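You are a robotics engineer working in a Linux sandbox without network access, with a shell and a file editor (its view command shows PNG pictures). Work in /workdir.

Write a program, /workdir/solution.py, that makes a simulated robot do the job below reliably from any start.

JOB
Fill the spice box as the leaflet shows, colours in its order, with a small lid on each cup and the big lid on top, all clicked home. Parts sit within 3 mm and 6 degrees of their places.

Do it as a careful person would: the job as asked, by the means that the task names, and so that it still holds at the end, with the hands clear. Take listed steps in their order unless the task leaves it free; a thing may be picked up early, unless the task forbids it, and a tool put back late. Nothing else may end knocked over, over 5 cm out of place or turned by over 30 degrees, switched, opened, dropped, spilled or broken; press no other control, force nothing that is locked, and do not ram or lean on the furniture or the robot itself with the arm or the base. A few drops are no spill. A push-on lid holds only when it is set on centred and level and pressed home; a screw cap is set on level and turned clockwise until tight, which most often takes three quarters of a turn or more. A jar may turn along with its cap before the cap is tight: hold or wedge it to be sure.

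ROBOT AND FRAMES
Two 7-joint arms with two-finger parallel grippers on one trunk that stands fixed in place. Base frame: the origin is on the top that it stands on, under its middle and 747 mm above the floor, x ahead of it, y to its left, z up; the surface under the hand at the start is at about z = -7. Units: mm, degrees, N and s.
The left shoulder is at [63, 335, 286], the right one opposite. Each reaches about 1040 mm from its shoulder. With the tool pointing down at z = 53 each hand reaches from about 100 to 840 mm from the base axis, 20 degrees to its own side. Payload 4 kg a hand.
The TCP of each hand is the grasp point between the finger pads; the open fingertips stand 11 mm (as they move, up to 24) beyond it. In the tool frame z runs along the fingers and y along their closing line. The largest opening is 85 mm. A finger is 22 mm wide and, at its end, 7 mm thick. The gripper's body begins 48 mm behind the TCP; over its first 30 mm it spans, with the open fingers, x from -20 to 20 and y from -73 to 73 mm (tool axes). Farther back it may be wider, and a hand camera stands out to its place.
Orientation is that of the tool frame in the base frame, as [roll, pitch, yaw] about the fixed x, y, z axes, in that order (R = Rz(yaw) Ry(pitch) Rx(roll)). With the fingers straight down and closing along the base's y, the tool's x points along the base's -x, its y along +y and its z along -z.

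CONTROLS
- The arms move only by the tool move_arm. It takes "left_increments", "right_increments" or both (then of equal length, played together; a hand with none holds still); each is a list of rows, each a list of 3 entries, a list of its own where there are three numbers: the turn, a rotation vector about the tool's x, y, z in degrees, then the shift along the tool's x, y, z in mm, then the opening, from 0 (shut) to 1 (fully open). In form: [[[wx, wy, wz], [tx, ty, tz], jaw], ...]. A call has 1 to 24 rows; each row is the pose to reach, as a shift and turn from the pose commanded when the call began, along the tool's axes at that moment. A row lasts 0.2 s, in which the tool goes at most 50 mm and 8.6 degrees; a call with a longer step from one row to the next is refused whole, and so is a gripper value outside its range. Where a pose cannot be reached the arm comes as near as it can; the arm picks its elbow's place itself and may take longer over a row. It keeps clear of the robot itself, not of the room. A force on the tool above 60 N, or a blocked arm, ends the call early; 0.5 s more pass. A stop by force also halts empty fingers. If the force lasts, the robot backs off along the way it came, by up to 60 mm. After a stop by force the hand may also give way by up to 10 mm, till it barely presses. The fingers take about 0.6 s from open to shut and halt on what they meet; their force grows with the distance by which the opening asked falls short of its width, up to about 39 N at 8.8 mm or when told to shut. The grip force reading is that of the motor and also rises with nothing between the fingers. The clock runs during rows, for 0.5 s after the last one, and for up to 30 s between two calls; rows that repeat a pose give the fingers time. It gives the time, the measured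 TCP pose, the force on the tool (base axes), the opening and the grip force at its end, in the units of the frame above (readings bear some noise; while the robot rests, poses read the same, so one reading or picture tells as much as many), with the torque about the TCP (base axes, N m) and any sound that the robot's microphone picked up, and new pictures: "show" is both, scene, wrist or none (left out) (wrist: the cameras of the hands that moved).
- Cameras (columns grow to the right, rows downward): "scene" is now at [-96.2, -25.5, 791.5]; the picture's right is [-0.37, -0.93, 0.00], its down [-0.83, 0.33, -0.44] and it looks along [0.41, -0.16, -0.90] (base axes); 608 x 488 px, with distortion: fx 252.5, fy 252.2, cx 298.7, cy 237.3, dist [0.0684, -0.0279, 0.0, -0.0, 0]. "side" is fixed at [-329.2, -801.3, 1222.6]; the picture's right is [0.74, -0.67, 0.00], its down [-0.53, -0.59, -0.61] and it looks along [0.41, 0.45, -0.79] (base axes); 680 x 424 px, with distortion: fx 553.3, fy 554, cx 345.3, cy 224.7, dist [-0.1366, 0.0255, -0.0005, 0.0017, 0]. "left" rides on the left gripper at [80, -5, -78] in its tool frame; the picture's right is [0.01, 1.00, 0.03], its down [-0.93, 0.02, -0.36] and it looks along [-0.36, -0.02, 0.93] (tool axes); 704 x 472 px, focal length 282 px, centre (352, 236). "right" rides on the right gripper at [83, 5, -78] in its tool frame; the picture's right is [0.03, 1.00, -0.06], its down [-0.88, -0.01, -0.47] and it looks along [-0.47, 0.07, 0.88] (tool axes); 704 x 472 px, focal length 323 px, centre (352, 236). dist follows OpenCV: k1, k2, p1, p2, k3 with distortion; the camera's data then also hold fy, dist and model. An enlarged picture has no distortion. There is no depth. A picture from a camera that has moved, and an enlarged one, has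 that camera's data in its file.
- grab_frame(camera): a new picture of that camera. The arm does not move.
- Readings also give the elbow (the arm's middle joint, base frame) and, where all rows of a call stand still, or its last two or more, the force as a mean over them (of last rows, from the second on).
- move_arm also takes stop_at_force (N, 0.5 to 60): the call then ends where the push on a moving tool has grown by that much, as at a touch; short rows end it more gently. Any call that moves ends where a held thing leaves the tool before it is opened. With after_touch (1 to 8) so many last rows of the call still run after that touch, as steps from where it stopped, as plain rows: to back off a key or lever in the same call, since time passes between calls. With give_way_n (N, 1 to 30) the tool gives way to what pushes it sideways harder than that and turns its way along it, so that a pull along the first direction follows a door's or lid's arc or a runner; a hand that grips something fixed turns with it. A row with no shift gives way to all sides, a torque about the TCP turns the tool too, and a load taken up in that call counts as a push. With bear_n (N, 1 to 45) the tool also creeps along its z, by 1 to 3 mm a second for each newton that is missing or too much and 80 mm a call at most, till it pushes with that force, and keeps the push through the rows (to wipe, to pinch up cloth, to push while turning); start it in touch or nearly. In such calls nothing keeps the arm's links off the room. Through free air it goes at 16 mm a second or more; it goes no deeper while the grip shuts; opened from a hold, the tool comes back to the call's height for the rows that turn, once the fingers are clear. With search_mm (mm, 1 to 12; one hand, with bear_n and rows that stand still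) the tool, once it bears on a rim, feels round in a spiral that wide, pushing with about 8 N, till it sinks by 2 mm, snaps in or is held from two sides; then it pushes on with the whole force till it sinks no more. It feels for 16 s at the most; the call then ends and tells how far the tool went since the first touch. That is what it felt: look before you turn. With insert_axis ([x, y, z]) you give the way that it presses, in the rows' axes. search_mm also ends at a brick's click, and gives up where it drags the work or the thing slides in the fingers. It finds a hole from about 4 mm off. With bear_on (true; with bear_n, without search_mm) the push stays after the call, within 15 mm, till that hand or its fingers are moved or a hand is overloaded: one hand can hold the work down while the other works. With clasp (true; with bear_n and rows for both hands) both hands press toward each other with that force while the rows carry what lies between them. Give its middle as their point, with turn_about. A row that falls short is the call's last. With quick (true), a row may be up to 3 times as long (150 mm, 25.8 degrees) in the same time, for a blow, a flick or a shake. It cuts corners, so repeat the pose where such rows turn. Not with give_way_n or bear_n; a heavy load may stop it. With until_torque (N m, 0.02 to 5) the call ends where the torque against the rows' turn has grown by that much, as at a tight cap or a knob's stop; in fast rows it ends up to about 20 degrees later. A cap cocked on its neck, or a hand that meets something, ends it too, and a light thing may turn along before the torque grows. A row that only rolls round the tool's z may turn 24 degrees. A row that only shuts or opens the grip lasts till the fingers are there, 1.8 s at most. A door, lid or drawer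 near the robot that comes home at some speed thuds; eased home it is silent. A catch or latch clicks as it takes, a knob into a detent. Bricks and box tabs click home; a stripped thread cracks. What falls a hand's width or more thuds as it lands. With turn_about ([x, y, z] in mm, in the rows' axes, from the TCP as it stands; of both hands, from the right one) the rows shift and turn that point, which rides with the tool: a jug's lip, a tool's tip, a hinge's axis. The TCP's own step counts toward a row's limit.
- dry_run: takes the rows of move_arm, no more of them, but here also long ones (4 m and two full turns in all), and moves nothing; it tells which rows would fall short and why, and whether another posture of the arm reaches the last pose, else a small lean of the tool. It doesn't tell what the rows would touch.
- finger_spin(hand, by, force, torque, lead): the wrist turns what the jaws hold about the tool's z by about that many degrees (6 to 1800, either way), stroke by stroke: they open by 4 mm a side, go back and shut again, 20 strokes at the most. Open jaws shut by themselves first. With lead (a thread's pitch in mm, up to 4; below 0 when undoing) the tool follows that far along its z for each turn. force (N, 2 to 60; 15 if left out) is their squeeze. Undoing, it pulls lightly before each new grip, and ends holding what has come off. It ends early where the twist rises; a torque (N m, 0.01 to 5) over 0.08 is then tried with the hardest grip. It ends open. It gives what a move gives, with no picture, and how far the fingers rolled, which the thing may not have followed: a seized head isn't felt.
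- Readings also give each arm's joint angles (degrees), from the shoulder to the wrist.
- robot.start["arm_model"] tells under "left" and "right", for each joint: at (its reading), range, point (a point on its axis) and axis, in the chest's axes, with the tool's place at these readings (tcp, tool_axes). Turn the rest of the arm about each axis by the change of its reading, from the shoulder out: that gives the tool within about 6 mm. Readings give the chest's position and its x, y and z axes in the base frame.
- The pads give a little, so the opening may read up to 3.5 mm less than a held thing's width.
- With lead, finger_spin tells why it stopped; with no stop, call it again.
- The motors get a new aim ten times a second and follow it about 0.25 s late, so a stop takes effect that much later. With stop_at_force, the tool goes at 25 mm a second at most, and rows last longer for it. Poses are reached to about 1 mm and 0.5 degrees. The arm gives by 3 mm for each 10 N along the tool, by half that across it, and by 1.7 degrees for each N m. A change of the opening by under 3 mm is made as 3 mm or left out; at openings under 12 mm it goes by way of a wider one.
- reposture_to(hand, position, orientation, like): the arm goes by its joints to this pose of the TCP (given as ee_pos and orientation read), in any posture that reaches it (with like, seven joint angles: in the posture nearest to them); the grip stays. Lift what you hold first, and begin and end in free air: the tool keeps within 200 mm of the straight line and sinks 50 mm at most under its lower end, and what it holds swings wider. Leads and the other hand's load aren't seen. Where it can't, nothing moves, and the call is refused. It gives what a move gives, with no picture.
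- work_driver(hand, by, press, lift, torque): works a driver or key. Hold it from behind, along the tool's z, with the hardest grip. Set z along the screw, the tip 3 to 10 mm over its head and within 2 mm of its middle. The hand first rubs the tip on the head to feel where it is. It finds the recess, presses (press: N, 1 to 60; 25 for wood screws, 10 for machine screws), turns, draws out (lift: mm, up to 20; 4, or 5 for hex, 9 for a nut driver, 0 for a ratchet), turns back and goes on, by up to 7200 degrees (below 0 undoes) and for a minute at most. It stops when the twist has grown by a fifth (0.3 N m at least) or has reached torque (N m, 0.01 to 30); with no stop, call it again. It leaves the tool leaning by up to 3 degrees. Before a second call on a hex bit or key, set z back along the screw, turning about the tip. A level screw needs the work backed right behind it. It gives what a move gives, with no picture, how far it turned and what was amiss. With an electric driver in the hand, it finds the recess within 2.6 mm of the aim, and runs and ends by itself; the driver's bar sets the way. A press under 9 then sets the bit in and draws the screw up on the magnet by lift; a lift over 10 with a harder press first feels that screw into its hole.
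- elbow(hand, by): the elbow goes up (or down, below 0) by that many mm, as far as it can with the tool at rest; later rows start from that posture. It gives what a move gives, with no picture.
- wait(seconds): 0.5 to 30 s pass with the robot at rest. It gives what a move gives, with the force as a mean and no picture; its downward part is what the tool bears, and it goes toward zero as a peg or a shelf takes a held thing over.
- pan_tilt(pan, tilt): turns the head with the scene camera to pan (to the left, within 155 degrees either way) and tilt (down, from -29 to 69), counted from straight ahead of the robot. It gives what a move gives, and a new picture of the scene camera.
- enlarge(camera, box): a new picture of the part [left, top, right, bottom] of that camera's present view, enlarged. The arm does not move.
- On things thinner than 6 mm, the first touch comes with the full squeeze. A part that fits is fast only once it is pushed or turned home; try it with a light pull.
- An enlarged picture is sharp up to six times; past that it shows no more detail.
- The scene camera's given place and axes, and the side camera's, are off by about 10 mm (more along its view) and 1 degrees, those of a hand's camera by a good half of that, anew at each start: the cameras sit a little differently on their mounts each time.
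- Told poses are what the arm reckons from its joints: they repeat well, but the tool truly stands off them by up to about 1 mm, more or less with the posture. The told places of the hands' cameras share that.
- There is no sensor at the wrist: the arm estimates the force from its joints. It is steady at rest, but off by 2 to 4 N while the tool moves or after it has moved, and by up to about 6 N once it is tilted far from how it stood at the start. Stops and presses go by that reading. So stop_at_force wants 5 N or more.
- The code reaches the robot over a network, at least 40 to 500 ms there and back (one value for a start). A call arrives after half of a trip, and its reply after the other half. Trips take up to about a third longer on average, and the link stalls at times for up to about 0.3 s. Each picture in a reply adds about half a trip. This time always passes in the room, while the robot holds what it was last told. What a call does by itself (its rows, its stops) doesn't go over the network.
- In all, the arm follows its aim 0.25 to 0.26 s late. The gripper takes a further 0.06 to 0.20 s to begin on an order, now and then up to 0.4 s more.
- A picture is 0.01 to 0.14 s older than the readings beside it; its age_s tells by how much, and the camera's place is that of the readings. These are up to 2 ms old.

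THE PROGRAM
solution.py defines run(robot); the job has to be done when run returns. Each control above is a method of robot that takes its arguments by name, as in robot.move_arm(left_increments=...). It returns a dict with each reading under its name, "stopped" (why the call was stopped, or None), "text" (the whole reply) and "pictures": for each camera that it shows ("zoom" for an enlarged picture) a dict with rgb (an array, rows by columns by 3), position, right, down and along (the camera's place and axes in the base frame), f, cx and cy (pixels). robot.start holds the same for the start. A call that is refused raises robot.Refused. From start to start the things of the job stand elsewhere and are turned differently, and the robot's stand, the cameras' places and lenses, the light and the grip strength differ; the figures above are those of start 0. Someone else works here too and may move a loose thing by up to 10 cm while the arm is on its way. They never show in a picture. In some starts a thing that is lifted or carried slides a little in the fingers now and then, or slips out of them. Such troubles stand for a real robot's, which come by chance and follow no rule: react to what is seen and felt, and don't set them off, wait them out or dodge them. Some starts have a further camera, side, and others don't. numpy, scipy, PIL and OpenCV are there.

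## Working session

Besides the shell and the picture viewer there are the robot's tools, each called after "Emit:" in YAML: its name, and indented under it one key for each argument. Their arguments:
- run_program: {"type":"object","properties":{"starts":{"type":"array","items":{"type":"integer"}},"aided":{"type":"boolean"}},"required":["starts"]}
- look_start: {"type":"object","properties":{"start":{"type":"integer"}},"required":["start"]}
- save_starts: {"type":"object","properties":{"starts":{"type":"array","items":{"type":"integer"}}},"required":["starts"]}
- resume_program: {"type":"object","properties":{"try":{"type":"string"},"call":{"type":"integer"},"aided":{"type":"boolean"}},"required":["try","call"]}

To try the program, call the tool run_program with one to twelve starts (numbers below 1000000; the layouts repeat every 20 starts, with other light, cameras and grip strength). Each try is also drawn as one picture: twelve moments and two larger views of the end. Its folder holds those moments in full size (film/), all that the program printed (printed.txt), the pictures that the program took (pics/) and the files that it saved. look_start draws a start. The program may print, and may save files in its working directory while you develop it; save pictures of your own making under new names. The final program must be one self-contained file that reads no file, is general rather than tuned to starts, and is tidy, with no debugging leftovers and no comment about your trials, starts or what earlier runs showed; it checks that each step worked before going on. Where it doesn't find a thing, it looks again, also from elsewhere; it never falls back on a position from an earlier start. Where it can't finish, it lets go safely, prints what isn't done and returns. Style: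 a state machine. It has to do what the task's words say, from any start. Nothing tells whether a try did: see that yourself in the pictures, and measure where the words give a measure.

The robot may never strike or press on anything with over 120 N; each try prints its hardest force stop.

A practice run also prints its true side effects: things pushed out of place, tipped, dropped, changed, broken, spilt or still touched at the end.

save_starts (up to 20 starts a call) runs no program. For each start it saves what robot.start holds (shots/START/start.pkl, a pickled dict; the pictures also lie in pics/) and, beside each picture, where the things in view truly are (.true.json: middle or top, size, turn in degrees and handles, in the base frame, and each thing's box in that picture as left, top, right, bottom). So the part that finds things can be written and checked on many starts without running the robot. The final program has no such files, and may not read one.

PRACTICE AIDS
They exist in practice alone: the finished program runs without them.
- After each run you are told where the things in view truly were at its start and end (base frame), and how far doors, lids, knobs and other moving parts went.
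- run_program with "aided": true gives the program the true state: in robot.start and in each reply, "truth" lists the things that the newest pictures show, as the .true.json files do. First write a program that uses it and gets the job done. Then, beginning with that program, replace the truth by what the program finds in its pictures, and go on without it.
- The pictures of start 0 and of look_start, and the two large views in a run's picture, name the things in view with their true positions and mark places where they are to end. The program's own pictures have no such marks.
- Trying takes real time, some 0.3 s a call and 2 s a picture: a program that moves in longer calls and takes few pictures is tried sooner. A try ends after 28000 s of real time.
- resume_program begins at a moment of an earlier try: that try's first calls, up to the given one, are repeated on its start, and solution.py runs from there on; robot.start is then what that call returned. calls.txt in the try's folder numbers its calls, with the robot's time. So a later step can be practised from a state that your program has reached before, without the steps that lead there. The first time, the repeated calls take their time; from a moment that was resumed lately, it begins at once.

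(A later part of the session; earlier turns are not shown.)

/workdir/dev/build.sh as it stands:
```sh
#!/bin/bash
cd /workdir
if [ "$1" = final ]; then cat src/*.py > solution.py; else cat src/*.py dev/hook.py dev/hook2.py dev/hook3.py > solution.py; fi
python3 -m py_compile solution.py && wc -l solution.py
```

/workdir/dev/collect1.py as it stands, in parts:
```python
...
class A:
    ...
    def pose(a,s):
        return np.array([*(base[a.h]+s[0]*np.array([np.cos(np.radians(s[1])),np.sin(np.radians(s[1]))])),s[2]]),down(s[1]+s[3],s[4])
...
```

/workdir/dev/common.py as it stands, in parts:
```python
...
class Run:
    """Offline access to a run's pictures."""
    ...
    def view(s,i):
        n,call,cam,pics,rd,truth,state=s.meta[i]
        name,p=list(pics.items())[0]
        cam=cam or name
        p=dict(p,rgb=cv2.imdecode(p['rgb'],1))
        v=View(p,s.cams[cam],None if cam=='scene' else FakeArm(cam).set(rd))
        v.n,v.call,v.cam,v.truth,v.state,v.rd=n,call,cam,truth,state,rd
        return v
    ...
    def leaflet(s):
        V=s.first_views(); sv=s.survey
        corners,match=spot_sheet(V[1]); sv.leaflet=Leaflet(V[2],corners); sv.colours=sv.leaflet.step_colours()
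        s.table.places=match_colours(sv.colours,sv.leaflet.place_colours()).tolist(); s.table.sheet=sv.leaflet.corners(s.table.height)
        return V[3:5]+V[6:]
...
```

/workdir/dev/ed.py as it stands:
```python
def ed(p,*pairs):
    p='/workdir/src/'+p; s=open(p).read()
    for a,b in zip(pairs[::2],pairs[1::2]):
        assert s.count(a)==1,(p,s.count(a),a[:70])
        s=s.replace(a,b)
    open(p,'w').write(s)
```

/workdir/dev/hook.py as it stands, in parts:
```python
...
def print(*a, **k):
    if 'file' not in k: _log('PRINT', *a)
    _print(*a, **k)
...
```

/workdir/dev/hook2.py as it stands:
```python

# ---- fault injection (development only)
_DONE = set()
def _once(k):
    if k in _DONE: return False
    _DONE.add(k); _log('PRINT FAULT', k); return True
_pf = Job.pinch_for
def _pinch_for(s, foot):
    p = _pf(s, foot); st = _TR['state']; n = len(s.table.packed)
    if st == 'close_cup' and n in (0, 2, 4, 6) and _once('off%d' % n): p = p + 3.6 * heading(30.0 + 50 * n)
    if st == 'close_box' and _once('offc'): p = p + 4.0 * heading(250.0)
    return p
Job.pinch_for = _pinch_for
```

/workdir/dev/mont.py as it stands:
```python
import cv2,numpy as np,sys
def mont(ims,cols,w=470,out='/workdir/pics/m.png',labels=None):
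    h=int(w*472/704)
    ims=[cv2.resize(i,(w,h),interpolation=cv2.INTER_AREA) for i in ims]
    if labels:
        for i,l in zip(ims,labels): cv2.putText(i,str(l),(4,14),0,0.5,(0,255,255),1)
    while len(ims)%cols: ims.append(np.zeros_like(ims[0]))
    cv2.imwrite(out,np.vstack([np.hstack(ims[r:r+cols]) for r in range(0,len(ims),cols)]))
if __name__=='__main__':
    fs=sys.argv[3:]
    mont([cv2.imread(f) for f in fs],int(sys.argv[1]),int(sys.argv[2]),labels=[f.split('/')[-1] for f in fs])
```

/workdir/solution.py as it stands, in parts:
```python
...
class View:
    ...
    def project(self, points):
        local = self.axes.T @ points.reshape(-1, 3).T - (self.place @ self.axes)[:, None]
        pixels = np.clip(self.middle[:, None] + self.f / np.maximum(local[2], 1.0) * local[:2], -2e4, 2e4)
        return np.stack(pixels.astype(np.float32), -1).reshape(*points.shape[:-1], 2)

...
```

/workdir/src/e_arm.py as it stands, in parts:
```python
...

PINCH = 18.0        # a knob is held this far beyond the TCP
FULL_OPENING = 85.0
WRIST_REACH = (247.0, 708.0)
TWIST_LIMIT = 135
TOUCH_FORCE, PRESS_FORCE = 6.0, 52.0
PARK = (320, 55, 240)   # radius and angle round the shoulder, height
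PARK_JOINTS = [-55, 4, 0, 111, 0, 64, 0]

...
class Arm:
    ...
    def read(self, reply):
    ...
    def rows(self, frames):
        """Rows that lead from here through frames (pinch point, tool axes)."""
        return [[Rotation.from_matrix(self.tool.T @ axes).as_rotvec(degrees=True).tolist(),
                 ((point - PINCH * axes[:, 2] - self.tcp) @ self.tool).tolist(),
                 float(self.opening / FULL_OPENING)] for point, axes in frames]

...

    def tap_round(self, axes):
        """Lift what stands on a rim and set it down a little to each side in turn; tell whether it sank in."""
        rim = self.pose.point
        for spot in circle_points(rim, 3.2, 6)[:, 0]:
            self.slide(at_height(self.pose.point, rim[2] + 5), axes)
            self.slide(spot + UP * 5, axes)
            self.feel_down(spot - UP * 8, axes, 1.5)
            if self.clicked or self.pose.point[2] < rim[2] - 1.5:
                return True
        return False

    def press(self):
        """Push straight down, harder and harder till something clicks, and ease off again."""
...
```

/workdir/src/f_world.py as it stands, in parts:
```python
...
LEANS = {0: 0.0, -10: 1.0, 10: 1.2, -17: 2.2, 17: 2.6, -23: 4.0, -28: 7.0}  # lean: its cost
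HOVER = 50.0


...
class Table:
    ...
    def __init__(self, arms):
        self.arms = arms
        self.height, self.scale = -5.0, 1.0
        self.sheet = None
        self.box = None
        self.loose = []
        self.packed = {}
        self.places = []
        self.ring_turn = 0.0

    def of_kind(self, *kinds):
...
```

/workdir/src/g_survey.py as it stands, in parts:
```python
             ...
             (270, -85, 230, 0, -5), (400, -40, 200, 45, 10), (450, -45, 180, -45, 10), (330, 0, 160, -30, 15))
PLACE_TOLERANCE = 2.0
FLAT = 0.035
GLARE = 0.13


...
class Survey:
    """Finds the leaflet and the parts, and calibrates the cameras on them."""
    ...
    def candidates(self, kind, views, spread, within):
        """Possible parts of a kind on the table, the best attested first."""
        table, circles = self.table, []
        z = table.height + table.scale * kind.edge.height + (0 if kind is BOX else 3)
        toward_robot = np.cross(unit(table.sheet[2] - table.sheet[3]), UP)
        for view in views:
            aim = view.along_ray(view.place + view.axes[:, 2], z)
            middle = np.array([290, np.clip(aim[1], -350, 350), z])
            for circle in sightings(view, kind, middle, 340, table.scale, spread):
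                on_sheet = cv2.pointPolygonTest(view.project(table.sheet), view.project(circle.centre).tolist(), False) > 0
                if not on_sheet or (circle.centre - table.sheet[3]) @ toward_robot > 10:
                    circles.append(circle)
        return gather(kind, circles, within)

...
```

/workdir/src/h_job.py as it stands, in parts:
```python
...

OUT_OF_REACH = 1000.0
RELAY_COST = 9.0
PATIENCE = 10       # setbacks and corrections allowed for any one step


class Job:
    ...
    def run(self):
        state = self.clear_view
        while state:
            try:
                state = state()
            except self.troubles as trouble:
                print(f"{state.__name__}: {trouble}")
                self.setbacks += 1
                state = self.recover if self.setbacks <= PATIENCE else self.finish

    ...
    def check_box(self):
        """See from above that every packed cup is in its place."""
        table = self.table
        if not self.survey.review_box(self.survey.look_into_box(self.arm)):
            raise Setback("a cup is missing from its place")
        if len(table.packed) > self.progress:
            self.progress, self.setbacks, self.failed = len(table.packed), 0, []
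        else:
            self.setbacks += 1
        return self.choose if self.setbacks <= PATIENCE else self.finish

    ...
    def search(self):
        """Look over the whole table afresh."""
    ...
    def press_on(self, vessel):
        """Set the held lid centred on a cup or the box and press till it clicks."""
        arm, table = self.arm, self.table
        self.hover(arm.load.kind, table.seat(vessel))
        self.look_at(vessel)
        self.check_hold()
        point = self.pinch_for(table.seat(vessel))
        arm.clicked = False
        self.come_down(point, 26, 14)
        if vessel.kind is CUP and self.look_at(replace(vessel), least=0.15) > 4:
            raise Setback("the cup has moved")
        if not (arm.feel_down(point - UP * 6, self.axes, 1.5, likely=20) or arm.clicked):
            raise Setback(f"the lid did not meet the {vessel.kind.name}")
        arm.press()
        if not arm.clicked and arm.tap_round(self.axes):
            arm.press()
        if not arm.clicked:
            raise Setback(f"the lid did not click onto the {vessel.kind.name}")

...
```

Emit:
run_program:
  starts: [44,45,46,47]
  aided: true

```text
start 44: the program ran to its end; ended at 1117 s after 781 calls; force stops 0; side effects: none; picture: runs/024_start44/film.png
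truly, at the start (base frame, mm): round spice box middle [434.0, 84.0, 29.0], turned 88.0 degrees; fennel cup middle [225.0, 395.0, 14.0], turned -133.0 degrees; turmeric cup middle [505.0, 306.0, 18.0], turned -53.0 degrees; mustard cup middle [337.0, 335.0, 18.0], turned 140.0 degrees; split gram cup middle [422.0, 356.0, 18.0], turned -8.0 degrees; lentil cup middle [406.0, 289.0, 18.0], turned 59.0 degrees; cumin cup middle [501.0, 394.0, 18.0], turned -8.0 degrees; chilli cup middle [422.0, 445.0, 18.0], turned 106.0 degrees; small clear lid middle [241.0, -107.0, 9.0], turned 146.0 degrees; small clear lid middle [333.0, -105.0, 9.0], turned 137.0 degrees; small clear lid middle [426.0, -108.0, 9.0], turned -108.0 degrees; small clear lid middle [255.0, -199.0, 9.0], turned 8.0 degrees; small clear lid middle [329.0, -182.0, 9.0], turned 35.0 degrees; small clear lid middle [396.0, -177.0, 9.0], turned 33.0 degrees; small clear lid middle [241.0, -268.0, 9.0], turned -45.0 degrees; big window lid middle [369.0, -318.0, 14.0], turned 174.0 degrees
truly, at the end (base frame, mm): round spice box middle [435.0, 84.0, 29.0], turned 88.0 degrees; fennel cup middle [436.0, 85.0, 18.0], turned -176.0 degrees; turmeric cup middle [493.0, 80.0, 18.0], turned -65.0 degrees; mustard cup middle [468.0, 132.0, 18.0], turned 126.0 degrees; split gram cup middle [409.0, 137.0, 18.0], turned -86.0 degrees; lentil cup middle [378.0, 90.0, 18.0], turned 44.0 degrees; cumin cup middle [402.0, 38.0, 18.0], turned -58.0 degrees; chilli cup middle [461.0, 32.0, 18.0], turned 37.0 degrees; small clear lid middle [493.0, 80.0, 47.0], turned -145.0 degrees; small clear lid middle [468.0, 132.0, 47.0], turned -178.0 degrees; small clear lid middle [378.0, 90.0, 47.0], turned -81.0 degrees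; small clear lid middle [461.0, 32.0, 47.0], turned 64.0 degrees; small clear lid middle [402.0, 38.0, 47.0], turned 26.0 degrees; small clear lid middle [436.0, 85.0, 47.0], turned 56.0 degrees; small clear lid middle [409.0, 137.0, 47.0], turned -31.0 degrees; big window lid middle [435.0, 84.0, 75.0], turned -140.0 degrees
pick: the small lid is not where it was
close_cup: the lid did not click onto the cup
close_cup: the lid did not click onto the cup
The spice box is filled and closed.

start 45: the program ran to its end; ended at 924 s after 555 calls; force stops 0; side effects: none; picture: runs/024_start45/film.png
truly, at the start (base frame, mm): round spice box middle [369.0, 8.0, 25.0], turned -74.0 degrees; cumin cup middle [358.0, 397.0, 15.0], turned 141.0 degrees; fennel cup middle [317.0, 235.0, 15.0], turned 157.0 degrees; mustard cup middle [174.0, 416.0, 11.0], turned 11.0 degrees; split gram cup middle [424.0, 223.0, 15.0], turned 32.0 degrees; chilli cup middle [322.0, -236.0, 15.0], turned -19.0 degrees; turmeric cup middle [345.0, 294.0, 15.0], turned -81.0 degrees; lentil cup middle [231.0, 332.0, 15.0], turned -96.0 degrees; small clear lid middle [240.0, -158.0, 7.0], turned 133.0 degrees; small clear lid middle [340.0, -159.0, 7.0], turned -74.0 degrees; small clear lid middle [428.0, -154.0, 7.0], turned -37.0 degrees; small clear lid middle [216.0, -231.0, 7.0], turned 70.0 degrees; small clear lid middle [429.0, -240.0, 7.0], turned 0.0 degrees; small clear lid middle [420.0, 317.0, 7.0], turned -46.0 degrees; small clear lid middle [195.0, -333.0, 7.0], turned -114.0 degrees; big window lid middle [366.0, -361.0, 11.0], turned -26.0 degrees
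truly, at the end (base frame, mm): round spice box middle [368.0, 8.0, 25.0], turned -74.0 degrees; cumin cup middle [370.0, 8.0, 15.0], turned 85.0 degrees; fennel cup middle [424.0, 7.0, 15.0], turned 119.0 degrees; mustard cup middle [399.0, 55.0, 15.0], turned -65.0 degrees; split gram cup middle [342.0, 57.0, 15.0], turned 4.0 degrees; chilli cup middle [312.0, 10.0, 15.0], turned -33.0 degrees; turmeric cup middle [340.0, -41.0, 15.0], turned -142.0 degrees; lentil cup middle [395.0, -41.0, 15.0], turned -146.0 degrees; small clear lid middle [342.0, 57.0, 42.0], turned 159.0 degrees; small clear lid middle [424.0, 7.0, 42.0], turned -77.0 degrees; small clear lid middle [395.0, -41.0, 42.0], turned -22.0 degrees; small clear lid middle [340.0, -41.0, 42.0], turned 77.0 degrees; small clear lid middle [312.0, 10.0, 42.0], turned -21.0 degrees; small clear lid middle [370.0, 8.0, 42.0], turned -91.0 degrees; small clear lid middle [399.0, 55.0, 42.0], turned -179.0 degrees; big window lid middle [368.0, 8.0, 69.0], turned 27.0 degrees
close_box: the lid did not click onto the box
The spice box is filled and closed.

start 46: the program ran to its end; ended at 966 s after 605 calls; force stops 0; side effects: none; picture: runs/024_start46/film.png
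truly, at the start (base frame, mm): round spice box middle [357.0, -47.0, 28.0], turned -106.0 degrees; cumin cup middle [327.0, 374.0, 18.0], turned -152.0 degrees; fennel cup middle [186.0, -285.0, 18.0], turned 35.0 degrees; lentil cup middle [417.0, 123.0, 18.0], turned 19.0 degrees; split gram cup middle [402.0, 195.0, 18.0], turned -124.0 degrees; turmeric cup middle [170.0, -359.0, 18.0], turned 99.0 degrees; mustard cup middle [208.0, -196.0, 18.0], turned 89.0 degrees; chilli cup middle [317.0, 264.0, 18.0], turned -148.0 degrees; small clear lid middle [239.0, 219.0, 10.0], turned 82.0 degrees; small clear lid middle [303.0, -210.0, 10.0], turned -7.0 degrees; small clear lid middle [407.0, 307.0, 10.0], turned 123.0 degrees; small clear lid middle [374.0, -248.0, 10.0], turned 161.0 degrees; small clear lid middle [285.0, -294.0, 10.0], turned -104.0 degrees; small clear lid middle [365.0, -323.0, 10.0], turned 81.0 degrees; small clear lid middle [242.0, 334.0, 10.0], turned -83.0 degrees; big window lid middle [277.0, -438.0, 15.0], turned 83.0 degrees
truly, at the end (base frame, mm): round spice box middle [359.0, -44.0, 28.0], turned -106.0 degrees; cumin cup middle [358.0, -44.0, 18.0], turned 148.0 degrees; fennel cup middle [414.0, -51.0, 18.0], turned -8.0 degrees; lentil cup middle [391.0, 1.0, 18.0], turned 11.0 degrees; split gram cup middle [337.0, 7.0, 18.0], turned -100.0 degrees; turmeric cup middle [304.0, -38.0, 18.0], turned 33.0 degrees; mustard cup middle [326.0, -89.0, 18.0], turned 105.0 degrees; chilli cup middle [380.0, -95.0, 18.0], turned 174.0 degrees; small clear lid middle [414.0, -51.0, 45.0], turned 67.0 degrees; small clear lid middle [326.0, -89.0, 45.0], turned 1.0 degrees; small clear lid middle [380.0, -95.0, 45.0], turned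 73.0 degrees; small clear lid middle [337.0, 7.0, 45.0], turned -132.0 degrees; small clear lid middle [358.0, -44.0, 45.0], turned -85.0 degrees; small clear lid middle [391.0, 1.0, 45.0], turned 94.0 degrees; small clear lid middle [304.0, -38.0, 45.0], turned -126.0 degrees; big window lid middle [359.0, -44.0, 72.0], turned 154.0 degrees
close_cup: the lid did not click onto the cup
The spice box is filled and closed.

start 47: the program ran to its end; ended at 1027 s after 707 calls; force stops 0; side effects: none; picture: runs/024_start47/film.png
truly, at the start (base frame, mm): round spice box middle [275.0, -70.0, 32.0], turned 41.0 degrees; cumin cup middle [366.0, 259.0, 21.0], turned 159.0 degrees; fennel cup middle [33.0, 166.0, 17.0], turned -67.0 degrees; mustard cup middle [303.0, 284.0, 21.0], turned -174.0 degrees; split gram cup middle [308.0, 123.0, 21.0], turned 164.0 degrees; chilli cup middle [395.0, 167.0, 21.0], turned 60.0 degrees; turmeric cup middle [416.0, -251.0, 21.0], turned -70.0 degrees; lentil cup middle [241.0, 343.0, 21.0], turned 92.0 degrees; small clear lid middle [225.0, -267.0, 13.0], turned -47.0 degrees; small clear lid middle [325.0, -264.0, 13.0], turned -5.0 degrees; small clear lid middle [320.0, 190.0, 13.0], turned 56.0 degrees; small clear lid middle [239.0, -338.0, 13.0], turned 76.0 degrees; small clear lid middle [308.0, -345.0, 13.0], turned 150.0 degrees; small clear lid middle [437.0, -324.0, 13.0], turned 139.0 degrees; small clear lid middle [246.0, -406.0, 13.0], turned -173.0 degrees; big window lid middle [378.0, -459.0, 17.0], turned -124.0 degrees
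truly, at the end (base frame, mm): round spice box middle [278.0, -71.0, 32.0], turned 41.0 degrees; cumin cup middle [277.0, -71.0, 22.0], turned 110.0 degrees; fennel cup middle [335.0, -68.0, 22.0], turned -176.0 degrees; mustard cup middle [304.0, -18.0, 22.0], turned 113.0 degrees; split gram cup middle [246.0, -22.0, 22.0], turned 141.0 degrees; chilli cup middle [219.0, -74.0, 22.0], turned -11.0 degrees; turmeric cup middle [251.0, -123.0, 22.0], turned -49.0 degrees; lentil cup middle [310.0, -121.0, 22.0], turned 73.0 degrees; small clear lid middle [246.0, -22.0, 51.0], turned -36.0 degrees; small clear lid middle [335.0, -68.0, 51.0], turned 10.0 degrees; small clear lid middle [304.0, -18.0, 51.0], turned 46.0 degrees; small clear lid middle [277.0, -71.0, 51.0], turned 75.0 degrees; small clear lid middle [219.0, -74.0, 51.0], turned -87.0 degrees; small clear lid middle [310.0, -121.0, 51.0], turned 164.0 degrees; small clear lid middle [251.0, -123.0, 51.0], turned -105.0 degrees; big window lid middle [278.0, -71.0, 79.0], turned -52.0 degrees
close_cup: the lid did not click onto the cup
close_cup: the lid did not click onto the cup
The spice box is filled and closed.
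```

```bash
cd /workdir && cat > dev/tap.py <<'E'
import re,sys,numpy as np
vec=lambda x:np.array(x.replace(',',' ').split(),float)
for f in sys.argv[1:]:
    L=open(f+'/log.txt').read()
    for b in re.split(r'STATE ',L):
        if not b.startswith(('close_cup','close_box')) or 'PRINT' not in b: continue
        m=re.search(r'aim tcp \[([^\]]*)\]',b)
        if not m: continue
        aim=vec(m[1]); rows=re.findall(r'\. move \w \d+ \S+ \[([^\]]*)\] F \[([^\]]*)\].*?J \[[^\]]*\](.*)',b[m.end():])
        o=[]
        for i,(p,F,x) in enumerate(rows):
            d=vec(p)-aim; Fz=vec(F)[2]
            eased=i and vec(rows[i-1][1])[2]>45 and Fz<30
            if 'TOUCH' in x or 'heard' in x or eased: o.append('%s(%.0f %.0f z%.1f F%.0f)'%('CLICK' if 'heard' in x else 'ease' if eased else '',*d,Fz))
        print(f[-2:],re.findall('FAULT (\w+)',b),' '.join(o),'FAIL' if 'not click' in b else '')
E
python3 dev/tap.py runs/024*
```

```text
44 ['off0'] (4 2 z5.1 F1) ease(3 1 z3.4 F1) (6 2 z4.4 F-1) (7 2 z4.4 F1) (4 4 z5.2 F2) (4 4 z5.2 F2) (1 4 z5.2 F1) (1 4 z5.1 F1) (0 1 z3.0 F2) (0 1 z2.9 F3) (2 -1 z5.6 F1) (2 -1 z5.6 F2) (5 -1 z5.6 F0) (5 -2 z5.6 F0) FAIL
44 ['off2'] (-2 3 z5.9 F0) ease(0 3 z4.4 F3) (3 3 z6.7 F-0) (4 3 z6.4 F0) (3 6 z5.9 F0) (2 6 z6.4 F-0) (-1 6 z5.6 F-3) (-1 5 z5.6 F-2) (-3 3 z5.2 F-1) (-3 3 z5.2 F0) (-1 -0 z5.2 F0) (-1 -1 z5.3 F0) (1 -0 z2.1 F0) (2 -0 z2.1 F0) CLICK(2 0 z-0.2 F42) 
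44 ['off4'] (-3 -4 z5.2 F0) ease(-1 -3 z3.5 F4) (4 -3 z5.7 F0) (3 -3 z4.8 F-1) (0 -0 z1.6 F0) (2 -0 z1.5 F0) CLICK(2 -0 z-1.1 F36) 
44 ['off6'] (4 -2 z6.4 F-2) ease(4 -2 z1.6 F-2) (8 -2 z3.4 F-1) (8 -2 z3.3 F-1) (5 0 z3.9 F-0) (6 0 z3.6 F-1) (3 1 z4.7 F0) (3 1 z4.7 F0) (1 -2 z5.0 F0) (2 -2 z5.2 F-1) (3 -5 z5.4 F0) (3 -5 z5.4 F1) (6 -5 z4.7 F0) (6 -5 z4.7 F0) FAIL
44 ['offc'] (-2 -3 z5.8 F-1) ease(-1 -2 z4.1 F-0) (1 -1 z5.2 F-1) (1 -1 z4.4 F-1) (1 0 z2.3 F-2) (1 0 z1.7 F-1) CLICK(1 0 z-0.1 F36) 
45 ['off0'] (4 2 z5.5 F1) CLICK(4 2 z-0.6 F32) 
45 ['off2'] (-3 3 z4.9 F2) ease(-3 3 z4.6 F1) (0 3 z5.1 F1) (1 3 z5.1 F2) (-0 5 z4.9 F2) (-0 6 z4.9 F2) (-5 5 z4.7 F2) (-4 5 z4.6 F2) (-6 2 z5.1 F-0) (-6 2 z5.1 F-1) (-5 0 z4.9 F1) (-5 -0 z4.9 F-0) (-1 -0 z1.1 F3) (-1 -0 z1.0 F2) CLICK(-1 -0 z-0.1 F20) 
45 ['off4'] (-2 -3 z5.4 F3) CLICK(-4 -3 z-0.4 F40) 
45 ['off6'] (3 -2 z5.8 F3) (7 0 z6.2 F3) (8 -0 z6.2 F2) (5 2 z6.6 F0) (6 2 z6.5 F0) (2 2 z6.4 F1) (3 4 z6.4 F0) CLICK(1 1 z0.6 F15) 
45 ['offc'] (-1 -4 z7.1 F-3) ease(-0 -2 z3.9 F-1) (3 -3 z7.3 F-3) (2 -2 z5.1 F-1) (3 -2 z4.8 F-3) (1 0 z2.9 F-2) (1 0 z2.6 F-0) (-1 0 z3.2 F-2) (-2 1 z3.3 F-2) (-3 -2 z7.0 F-2) (-3 -2 z6.4 F-2) (-2 -5 z4.6 F-3) (-2 -5 z4.6 F0) (1 -5 z5.3 F-2) (1 -5 z5.5 F-0) FAIL
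46 ['off0'] (3 1 z5.9 F1) ease(4 2 z5.0 F2) (8 2 z5.4 F-0) (8 2 z5.4 F0) (5 5 z6.0 F1) (5 5 z6.0 F1) (2 4 z6.0 F0) (2 5 z6.4 F1) (-0 2 z6.2 F1) (2 2 z2.7 F1) (1 2 z2.7 F1) CLICK(2 2 z0.5 F27) 
46 ['off2'] (-2 3 z5.5 F-0) ease(-2 4 z5.6 F3) (3 5 z5.6 F0) (1 4 z5.9 F-1) (1 7 z5.7 F1) (0 7 z5.6 F1) (-3 7 z5.7 F1) (-3 7 z5.6 F2) (-4 4 z5.6 F-1) (-4 4 z5.4 F-0) (-3 2 z5.4 F1) (-3 2 z5.6 F1) (0 1 z2.0 F2) CLICK(1 3 z0.3 F18) 
46 ['off4'] (-3 -4 z5.8 F0) (1 -5 z6.6 F-0) (2 -5 z6.5 F0) (-0 -3 z6.9 F-0) (-0 -3 z6.8 F-0) (-4 -3 z6.7 F0) (-4 -2 z6.8 F1) (-5 -5 z6.2 F0) (-5 -4 z6.5 F-1) (-3 -8 z2.8 F2) (-3 -8 z2.6 F3) CLICK(-3 -8 z1.1 F21) 
46 ['off6'] (3 -2 z4.0 F0) ease(4 -3 z3.7 F3) (8 -3 z4.3 F-0) (7 -3 z4.1 F-1) (6 1 z4.1 F0) (6 1 z4.0 F0) (3 -0 z3.8 F1) (3 -0 z3.8 F1) (2 -3 z3.9 F1) (2 -3 z3.9 F0) (3 -5 z3.9 F-0) (3 -5 z4.0 F-1) (6 -5 z4.0 F1) (7 -5 z4.0 F1) FAIL
46 ['offc'] (-1 -4 z6.1 F-3) ease(0 -1 z3.8 F-0) (3 -2 z5.8 F-1) (3 -2 z5.7 F-1) (1 2 z2.3 F-0) (1 2 z1.8 F-2) CLICK(2 1 z-0.4 F38) 
47 ['off0'] (4 2 z5.9 F1) ease(5 2 z4.7 F5) (8 2 z5.4 F2) (8 2 z5.5 F2) (6 4 z5.5 F0) (6 5 z5.7 F0) (3 5 z6.2 F2) (3 5 z6.1 F1) (1 2 z6.0 F2) (1 2 z6.0 F2) (4 -2 z4.8 F1) (3 -1 z4.6 F-0) (7 -1 z5.1 F2) (7 -1 z5.1 F1) FAIL
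47 ['off2'] (-3 3 z4.9 F1) ease(-1 3 z3.5 F3) (3 4 z5.8 F1) (3 3 z5.8 F3) (2 6 z5.6 F2) (1 7 z5.6 F1) (-1 6 z5.3 F1) (-2 6 z5.1 F-1) (-4 3 z4.1 F0) (-4 3 z4.2 F1) (-2 -0 z3.9 F0) (-2 0 z3.8 F2) (2 1 z1.4 F-1) (2 1 z1.3 F-0) CLICK(2 1 z-1.2 F35) 
47 ['off4'] (-2 -2 z4.7 F2) ease(-2 -2 z3.3 F1) (2 -1 z5.3 F1) (1 -1 z2.3 F1) (2 0 z1.8 F1) (-1 2 z5.7 F-2) (-0 2 z5.1 F0) (-4 2 z5.3 F-0) (-4 1 z5.6 F0) (-5 -1 z5.4 F-2) (-5 -1 z5.4 F1) (-4 -4 z4.6 F-0) (-3 -4 z4.6 F0) (0 -4 z5.0 F0) (0 -4 z4.9 F0) FAIL
47 ['off6'] (3 -1 z5.1 F1) (7 1 z5.9 F1) (8 1 z5.8 F0) (6 4 z5.6 F2) (6 4 z5.8 F1) (3 4 z5.6 F2) (2 3 z1.6 F1) (2 4 z1.5 F2) CLICK(2 4 z-1.1 F38) 
47 ['offc'] (-2 -3 z4.5 F-2) ease(-1 -2 z3.5 F1) (3 -2 z1.4 F-2) (3 -1 z1.4 F-1) CLICK(3 -2 z-0.6 F23) /workdir/dev/tap.py:15: SyntaxWarning: invalid escape sequence '\w'
  print(f[-2:],re.findall('FAULT (\w+)',b),' '.join(o),'FAIL' if 'not click' in b else '')
```

```bash
cd /workdir/dev && python3 - <<'E'
from ed import ed
ed('e_arm.py',
'''    def tap_round(self, axes):
        """Lift what stands on a rim and set it down a little to each side in turn; tell whether it sank in."""
        rim = self.pose.point
''','''    def tap_round(self, rim, axes):
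        """Set what is held down a little to each side of where it met a rim; tell whether it sank in."""
''','self.pose.point[2] < rim[2] - 1.5','self.pose.point[2] < rim[2] - 2')
ed('h_job.py',
'''        arm.press()
        if not arm.clicked and arm.tap_round(self.axes):
''','''        touch = arm.pose.point
        arm.press()
        if not arm.clicked and arm.tap_round(touch, self.axes):
''')
E
: > hook2.py; ./build.sh; python3 -c "
from PIL import Image; im=Image.open('/workdir/runs/024_start47/film.png'); print(im.size)"; ls /workdir/runs/024_start47/film
```

```text
1591 solution.py
(1280, 1000)
00_0s.png
01_38s.png
02_75s.png
03_129s.png
04_181s.png
05_254s.png
06_356s.png
07_491s.png
08_673s.png
09_786s.png
10_920s.png
11_1027s.png
```

View /workdir/runs/024_start47/film.png

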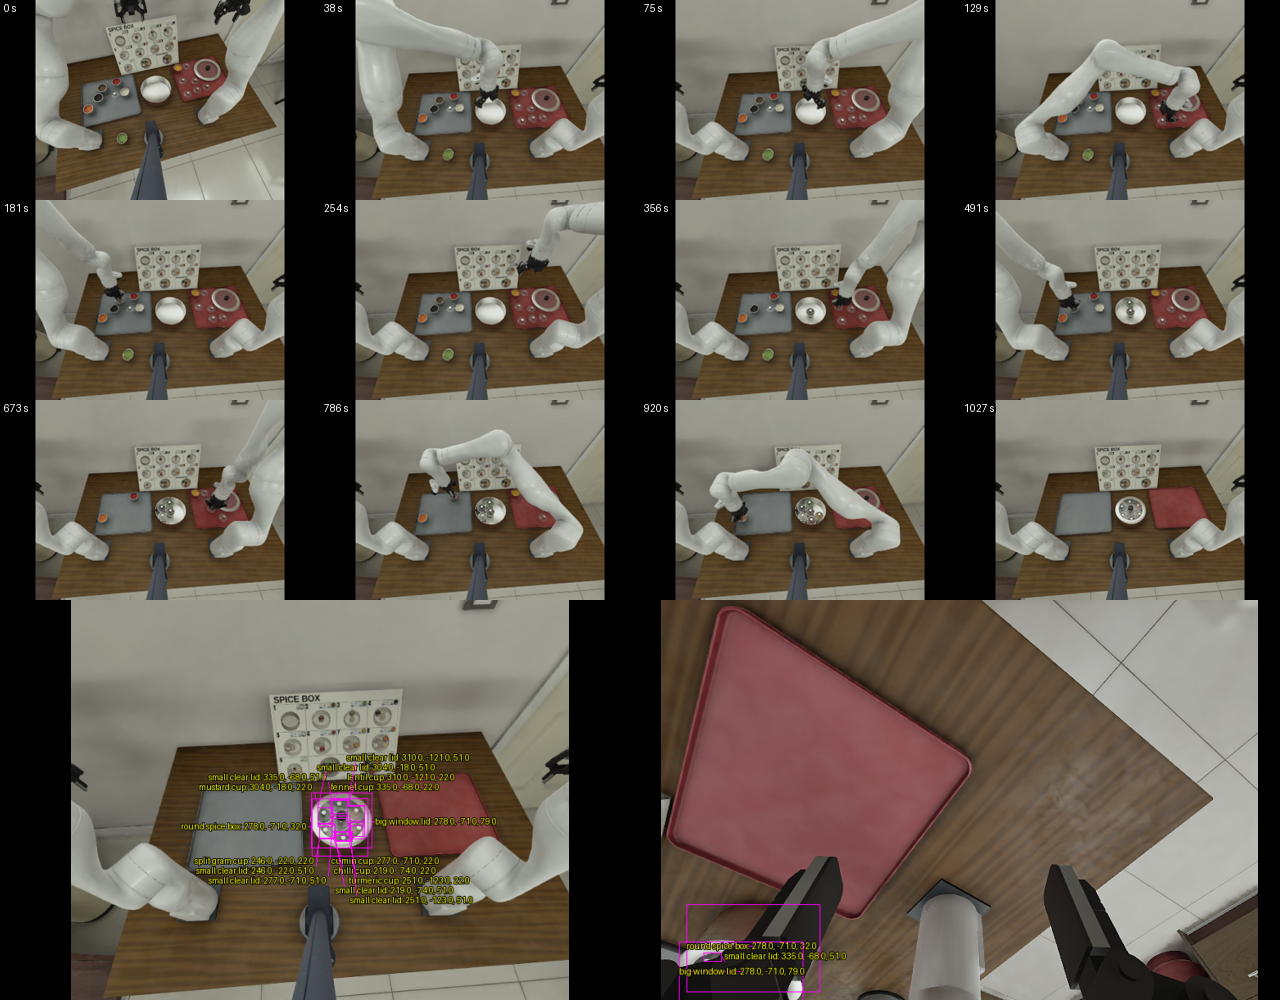

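```bash
cd /workdir/dev && python3 - <<'E'
from common import *
R=Run('/workdir/runs/024_start47'); R.leaflet(); L=R.survey.leaflet
flat=cv2.warpPerspective(L.view.rgb,L.to_picture,(1000,707),flags=cv2.INTER_CUBIC|cv2.WARP_INVERSE_MAP)
cv2.imwrite('/workdir/pics/leaf47.png',np.clip(flat[...,::-1]*1.2,0,255)); print(R.table.places)
E
```

```text
[0, 1, 2, 3, 4, 5, 6][ WARN:0@3.071] global loadsave.cpp:1063 imwrite_ Unsupported depth image for selected encoder is fallbacked to CV_8U.
```

View /workdir/pics/leaf47.png

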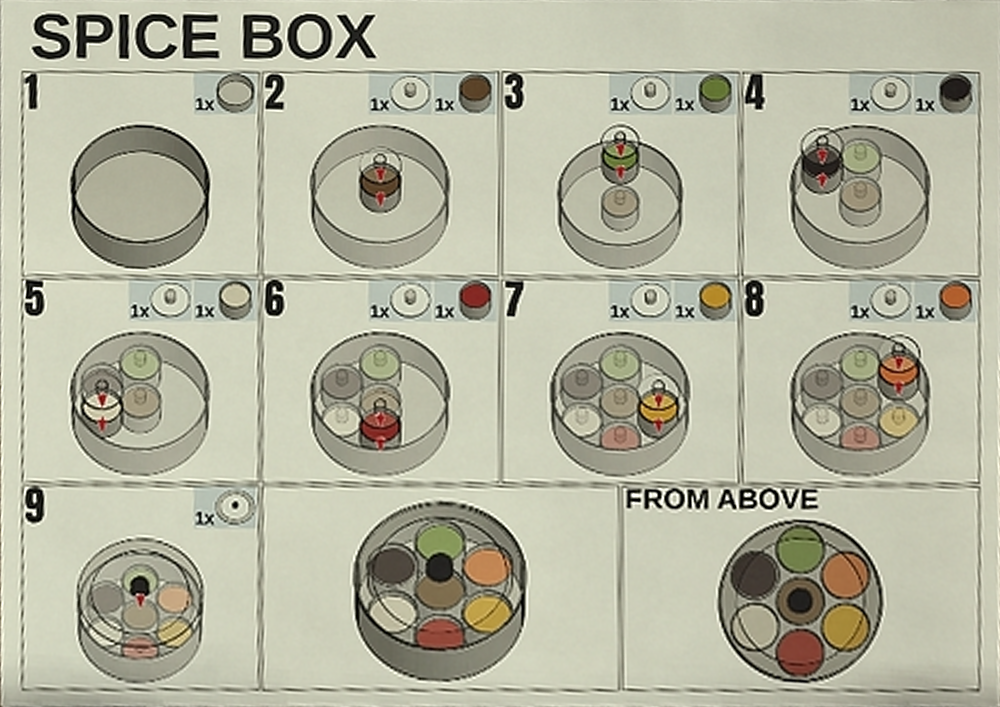

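```bash
cd /workdir/dev && python3 - <<'E'
from ed import ed
ed('h_job.py',
'''        while state:
            try:
''','''        while state:
            if self.setbacks > PATIENCE + (GRACE if self.arm.load else 0):
                state = self.finish
            try:
''',
'state = self.recover if self.setbacks <= PATIENCE else self.finish','state = self.recover',
'return self.choose if self.setbacks <= PATIENCE else self.finish','return self.choose',
'''OUT_OF_REACH = 1000.0
RELAY_COST = 9.0
PATIENCE = 10       # setbacks and corrections allowed for any one step
''','''OUT_OF_REACH = 1000.0   # cost of a hold that is not possible
RELAY_COST = 9.0        # cost of setting a part down on the way
PATIENCE = 10           # setbacks and corrections allowed for any one step
GRACE = 2               # further setbacks allowed while something is still held
''')
ed('g_survey.py',
'''PLACE_TOLERANCE = 2.0
FLAT = 0.035
GLARE = 0.13
''','''
PLACE_TOLERANCE = 2.0   # a packed cup farther than this from its place is shifted
FLAT = 0.035            # greatest roughness of a free spot
GLARE = 0.13            # white sheen on a filling, relative to the cup's rim
''',
'''                on_sheet = cv2.pointPolygonTest(view.project(table.sheet), view.project(circle.centre).tolist(), False) > 0
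''','''                on_sheet = cv2.pointPolygonTest(outline, view.project(circle.centre).tolist(), False) > 0
''',
'''            middle = np.array([290, np.clip(aim[1], -350, 350), z])
''','''            middle, outline = np.array([290, np.clip(aim[1], -350, 350), z]), view.project(table.sheet)
''')
ed('e_arm.py',
'''PINCH = 18.0        # a knob is held this far beyond the TCP
FULL_OPENING = 85.0
WRIST_REACH = (247.0, 708.0)
TWIST_LIMIT = 135
TOUCH_FORCE, PRESS_FORCE = 6.0, 52.0
PARK = (320, 55, 240)   # radius and angle round the shoulder, height
''','''PINCH = 18.0                    # a knob is held this far beyond the TCP
FULL_OPENING = 85.0
WRIST_REACH = (247.0, 708.0)    # least and greatest distance from the shoulder
TWIST_LIMIT = 135
TOUCH_FORCE, PRESS_FORCE = 6.0, 52.0
PARK = (320, 55, 240)           # radius and angle round the shoulder, height
''')
ed('f_world.py','HOVER = 50.0\n','HOVER = 50.0    # a part is looked at from this far above its grip\n',
'''        self.height, self.scale = -5.0, 1.0
        self.sheet = None
        self.box = None
        self.loose = []
        self.packed = {}
        self.places = []
        self.ring_turn = 0.0
''','''        self.height, self.scale = -5.0, 1.0     # both are measured by Survey.calibrate
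        self.sheet = None                       # the leaflet's corners
        self.box = None
        self.loose = []                         # parts that are not yet in their places
        self.packed = {}                        # step: its closed cup in the box
        self.places = []                        # for each step, 0 (the middle) or 1 to 6 (the ring)
        self.ring_turn = 0.0                    # bearing of place 1 from the middle
''')
E
./build.sh final; cd ..; awk 'length>120{print FILENAME": "FNR": "length}' solution.py; python3 -m pyflakes solution.py 2>&1 | head; python3 - <<'E'
import re,ast
s=open('/workdir/solution.py').read(); t=ast.parse(s)
names={n.name for n in ast.walk(t) if isinstance(n,(ast.FunctionDef,ast.ClassDef))}|{n.id for n in ast.walk(t) if isinstance(n,ast.Name) and n.id.isupper()}|{n.attr for n in ast.walk(t) if isinstance(n,ast.Attribute) and isinstance(n.ctx,ast.Store)}
print([n for n in names if len(re.findall(r'\b'+n+r'\b',s))<2])
E
grep -n -i "truth\|open(\|pickle\|start [0-9]\|trial\|debug\|earlier" solution.py; grep -n "print(" solution.py
cat > dev/verify.py <<'E'
# usage: verify.py  < text of "truly, at the end" lines
import re,sys,numpy as np
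def check(line):
    P=[(n.strip(),np.array(v.split(','),float)) for n,v in re.findall(r'[:;] ([a-z ]+) middle \[([^\]]*)\]',line)]
    box=[p for n,p in P if 'box' in n][0]; cups=np.array([p for n,p in P if n.endswith('cup')]); lids=np.array([p for n,p in P if 'small' in n]); big=[p for n,p in P if 'big' in n][0]
    z=(cups[:,0]-box[0])+1j*(cups[:,1]-box[1]); w=np.r_[0,np.exp(1j*np.pi/3*np.arange(6))]
    a=(z[1:]/w[1:]).mean(); d=np.linalg.norm(lids[:,None,:2]-cups[None,:,:2],axis=2)
    return 'ring r %.1f turn %.0f worst %.1f | lids off %.1f rise %s | big off %.1f rise %.0f | cup z %s'%(abs(a),np.degrees(np.angle(a)),abs(z-a*w).max(),d.min(0).max(),sorted({int(x) for x in lids[d.argmin(0),2]-cups[:,2]}),np.linalg.norm((big-box)[:2]),big[2]-box[2],sorted({int(x) for x in cups[:,2]-box[2]}))
if __name__=='__main__':
    for l in sys.stdin:
        if 'at the end' in l: print(l.split(':')[0][-22:],check(l[l.index('at the end'):]))
E
ls runs/024_start47; grep -rl "at the end" runs/024_start47 | head
```

```text
1517 solution.py
python3.13: No module named pyflakes
['__post_init__']
1199:                print(f"{state.__name__}: {trouble}")
1370:                print(f"finish: {trouble}")
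1373:        print("Not done: " + ", ".join(undone) if undone else "The spice box is filled and closed.")
calls.txt
film
film.png
log.txt
meta.pkl
pics
printed.txt
solution.py
```

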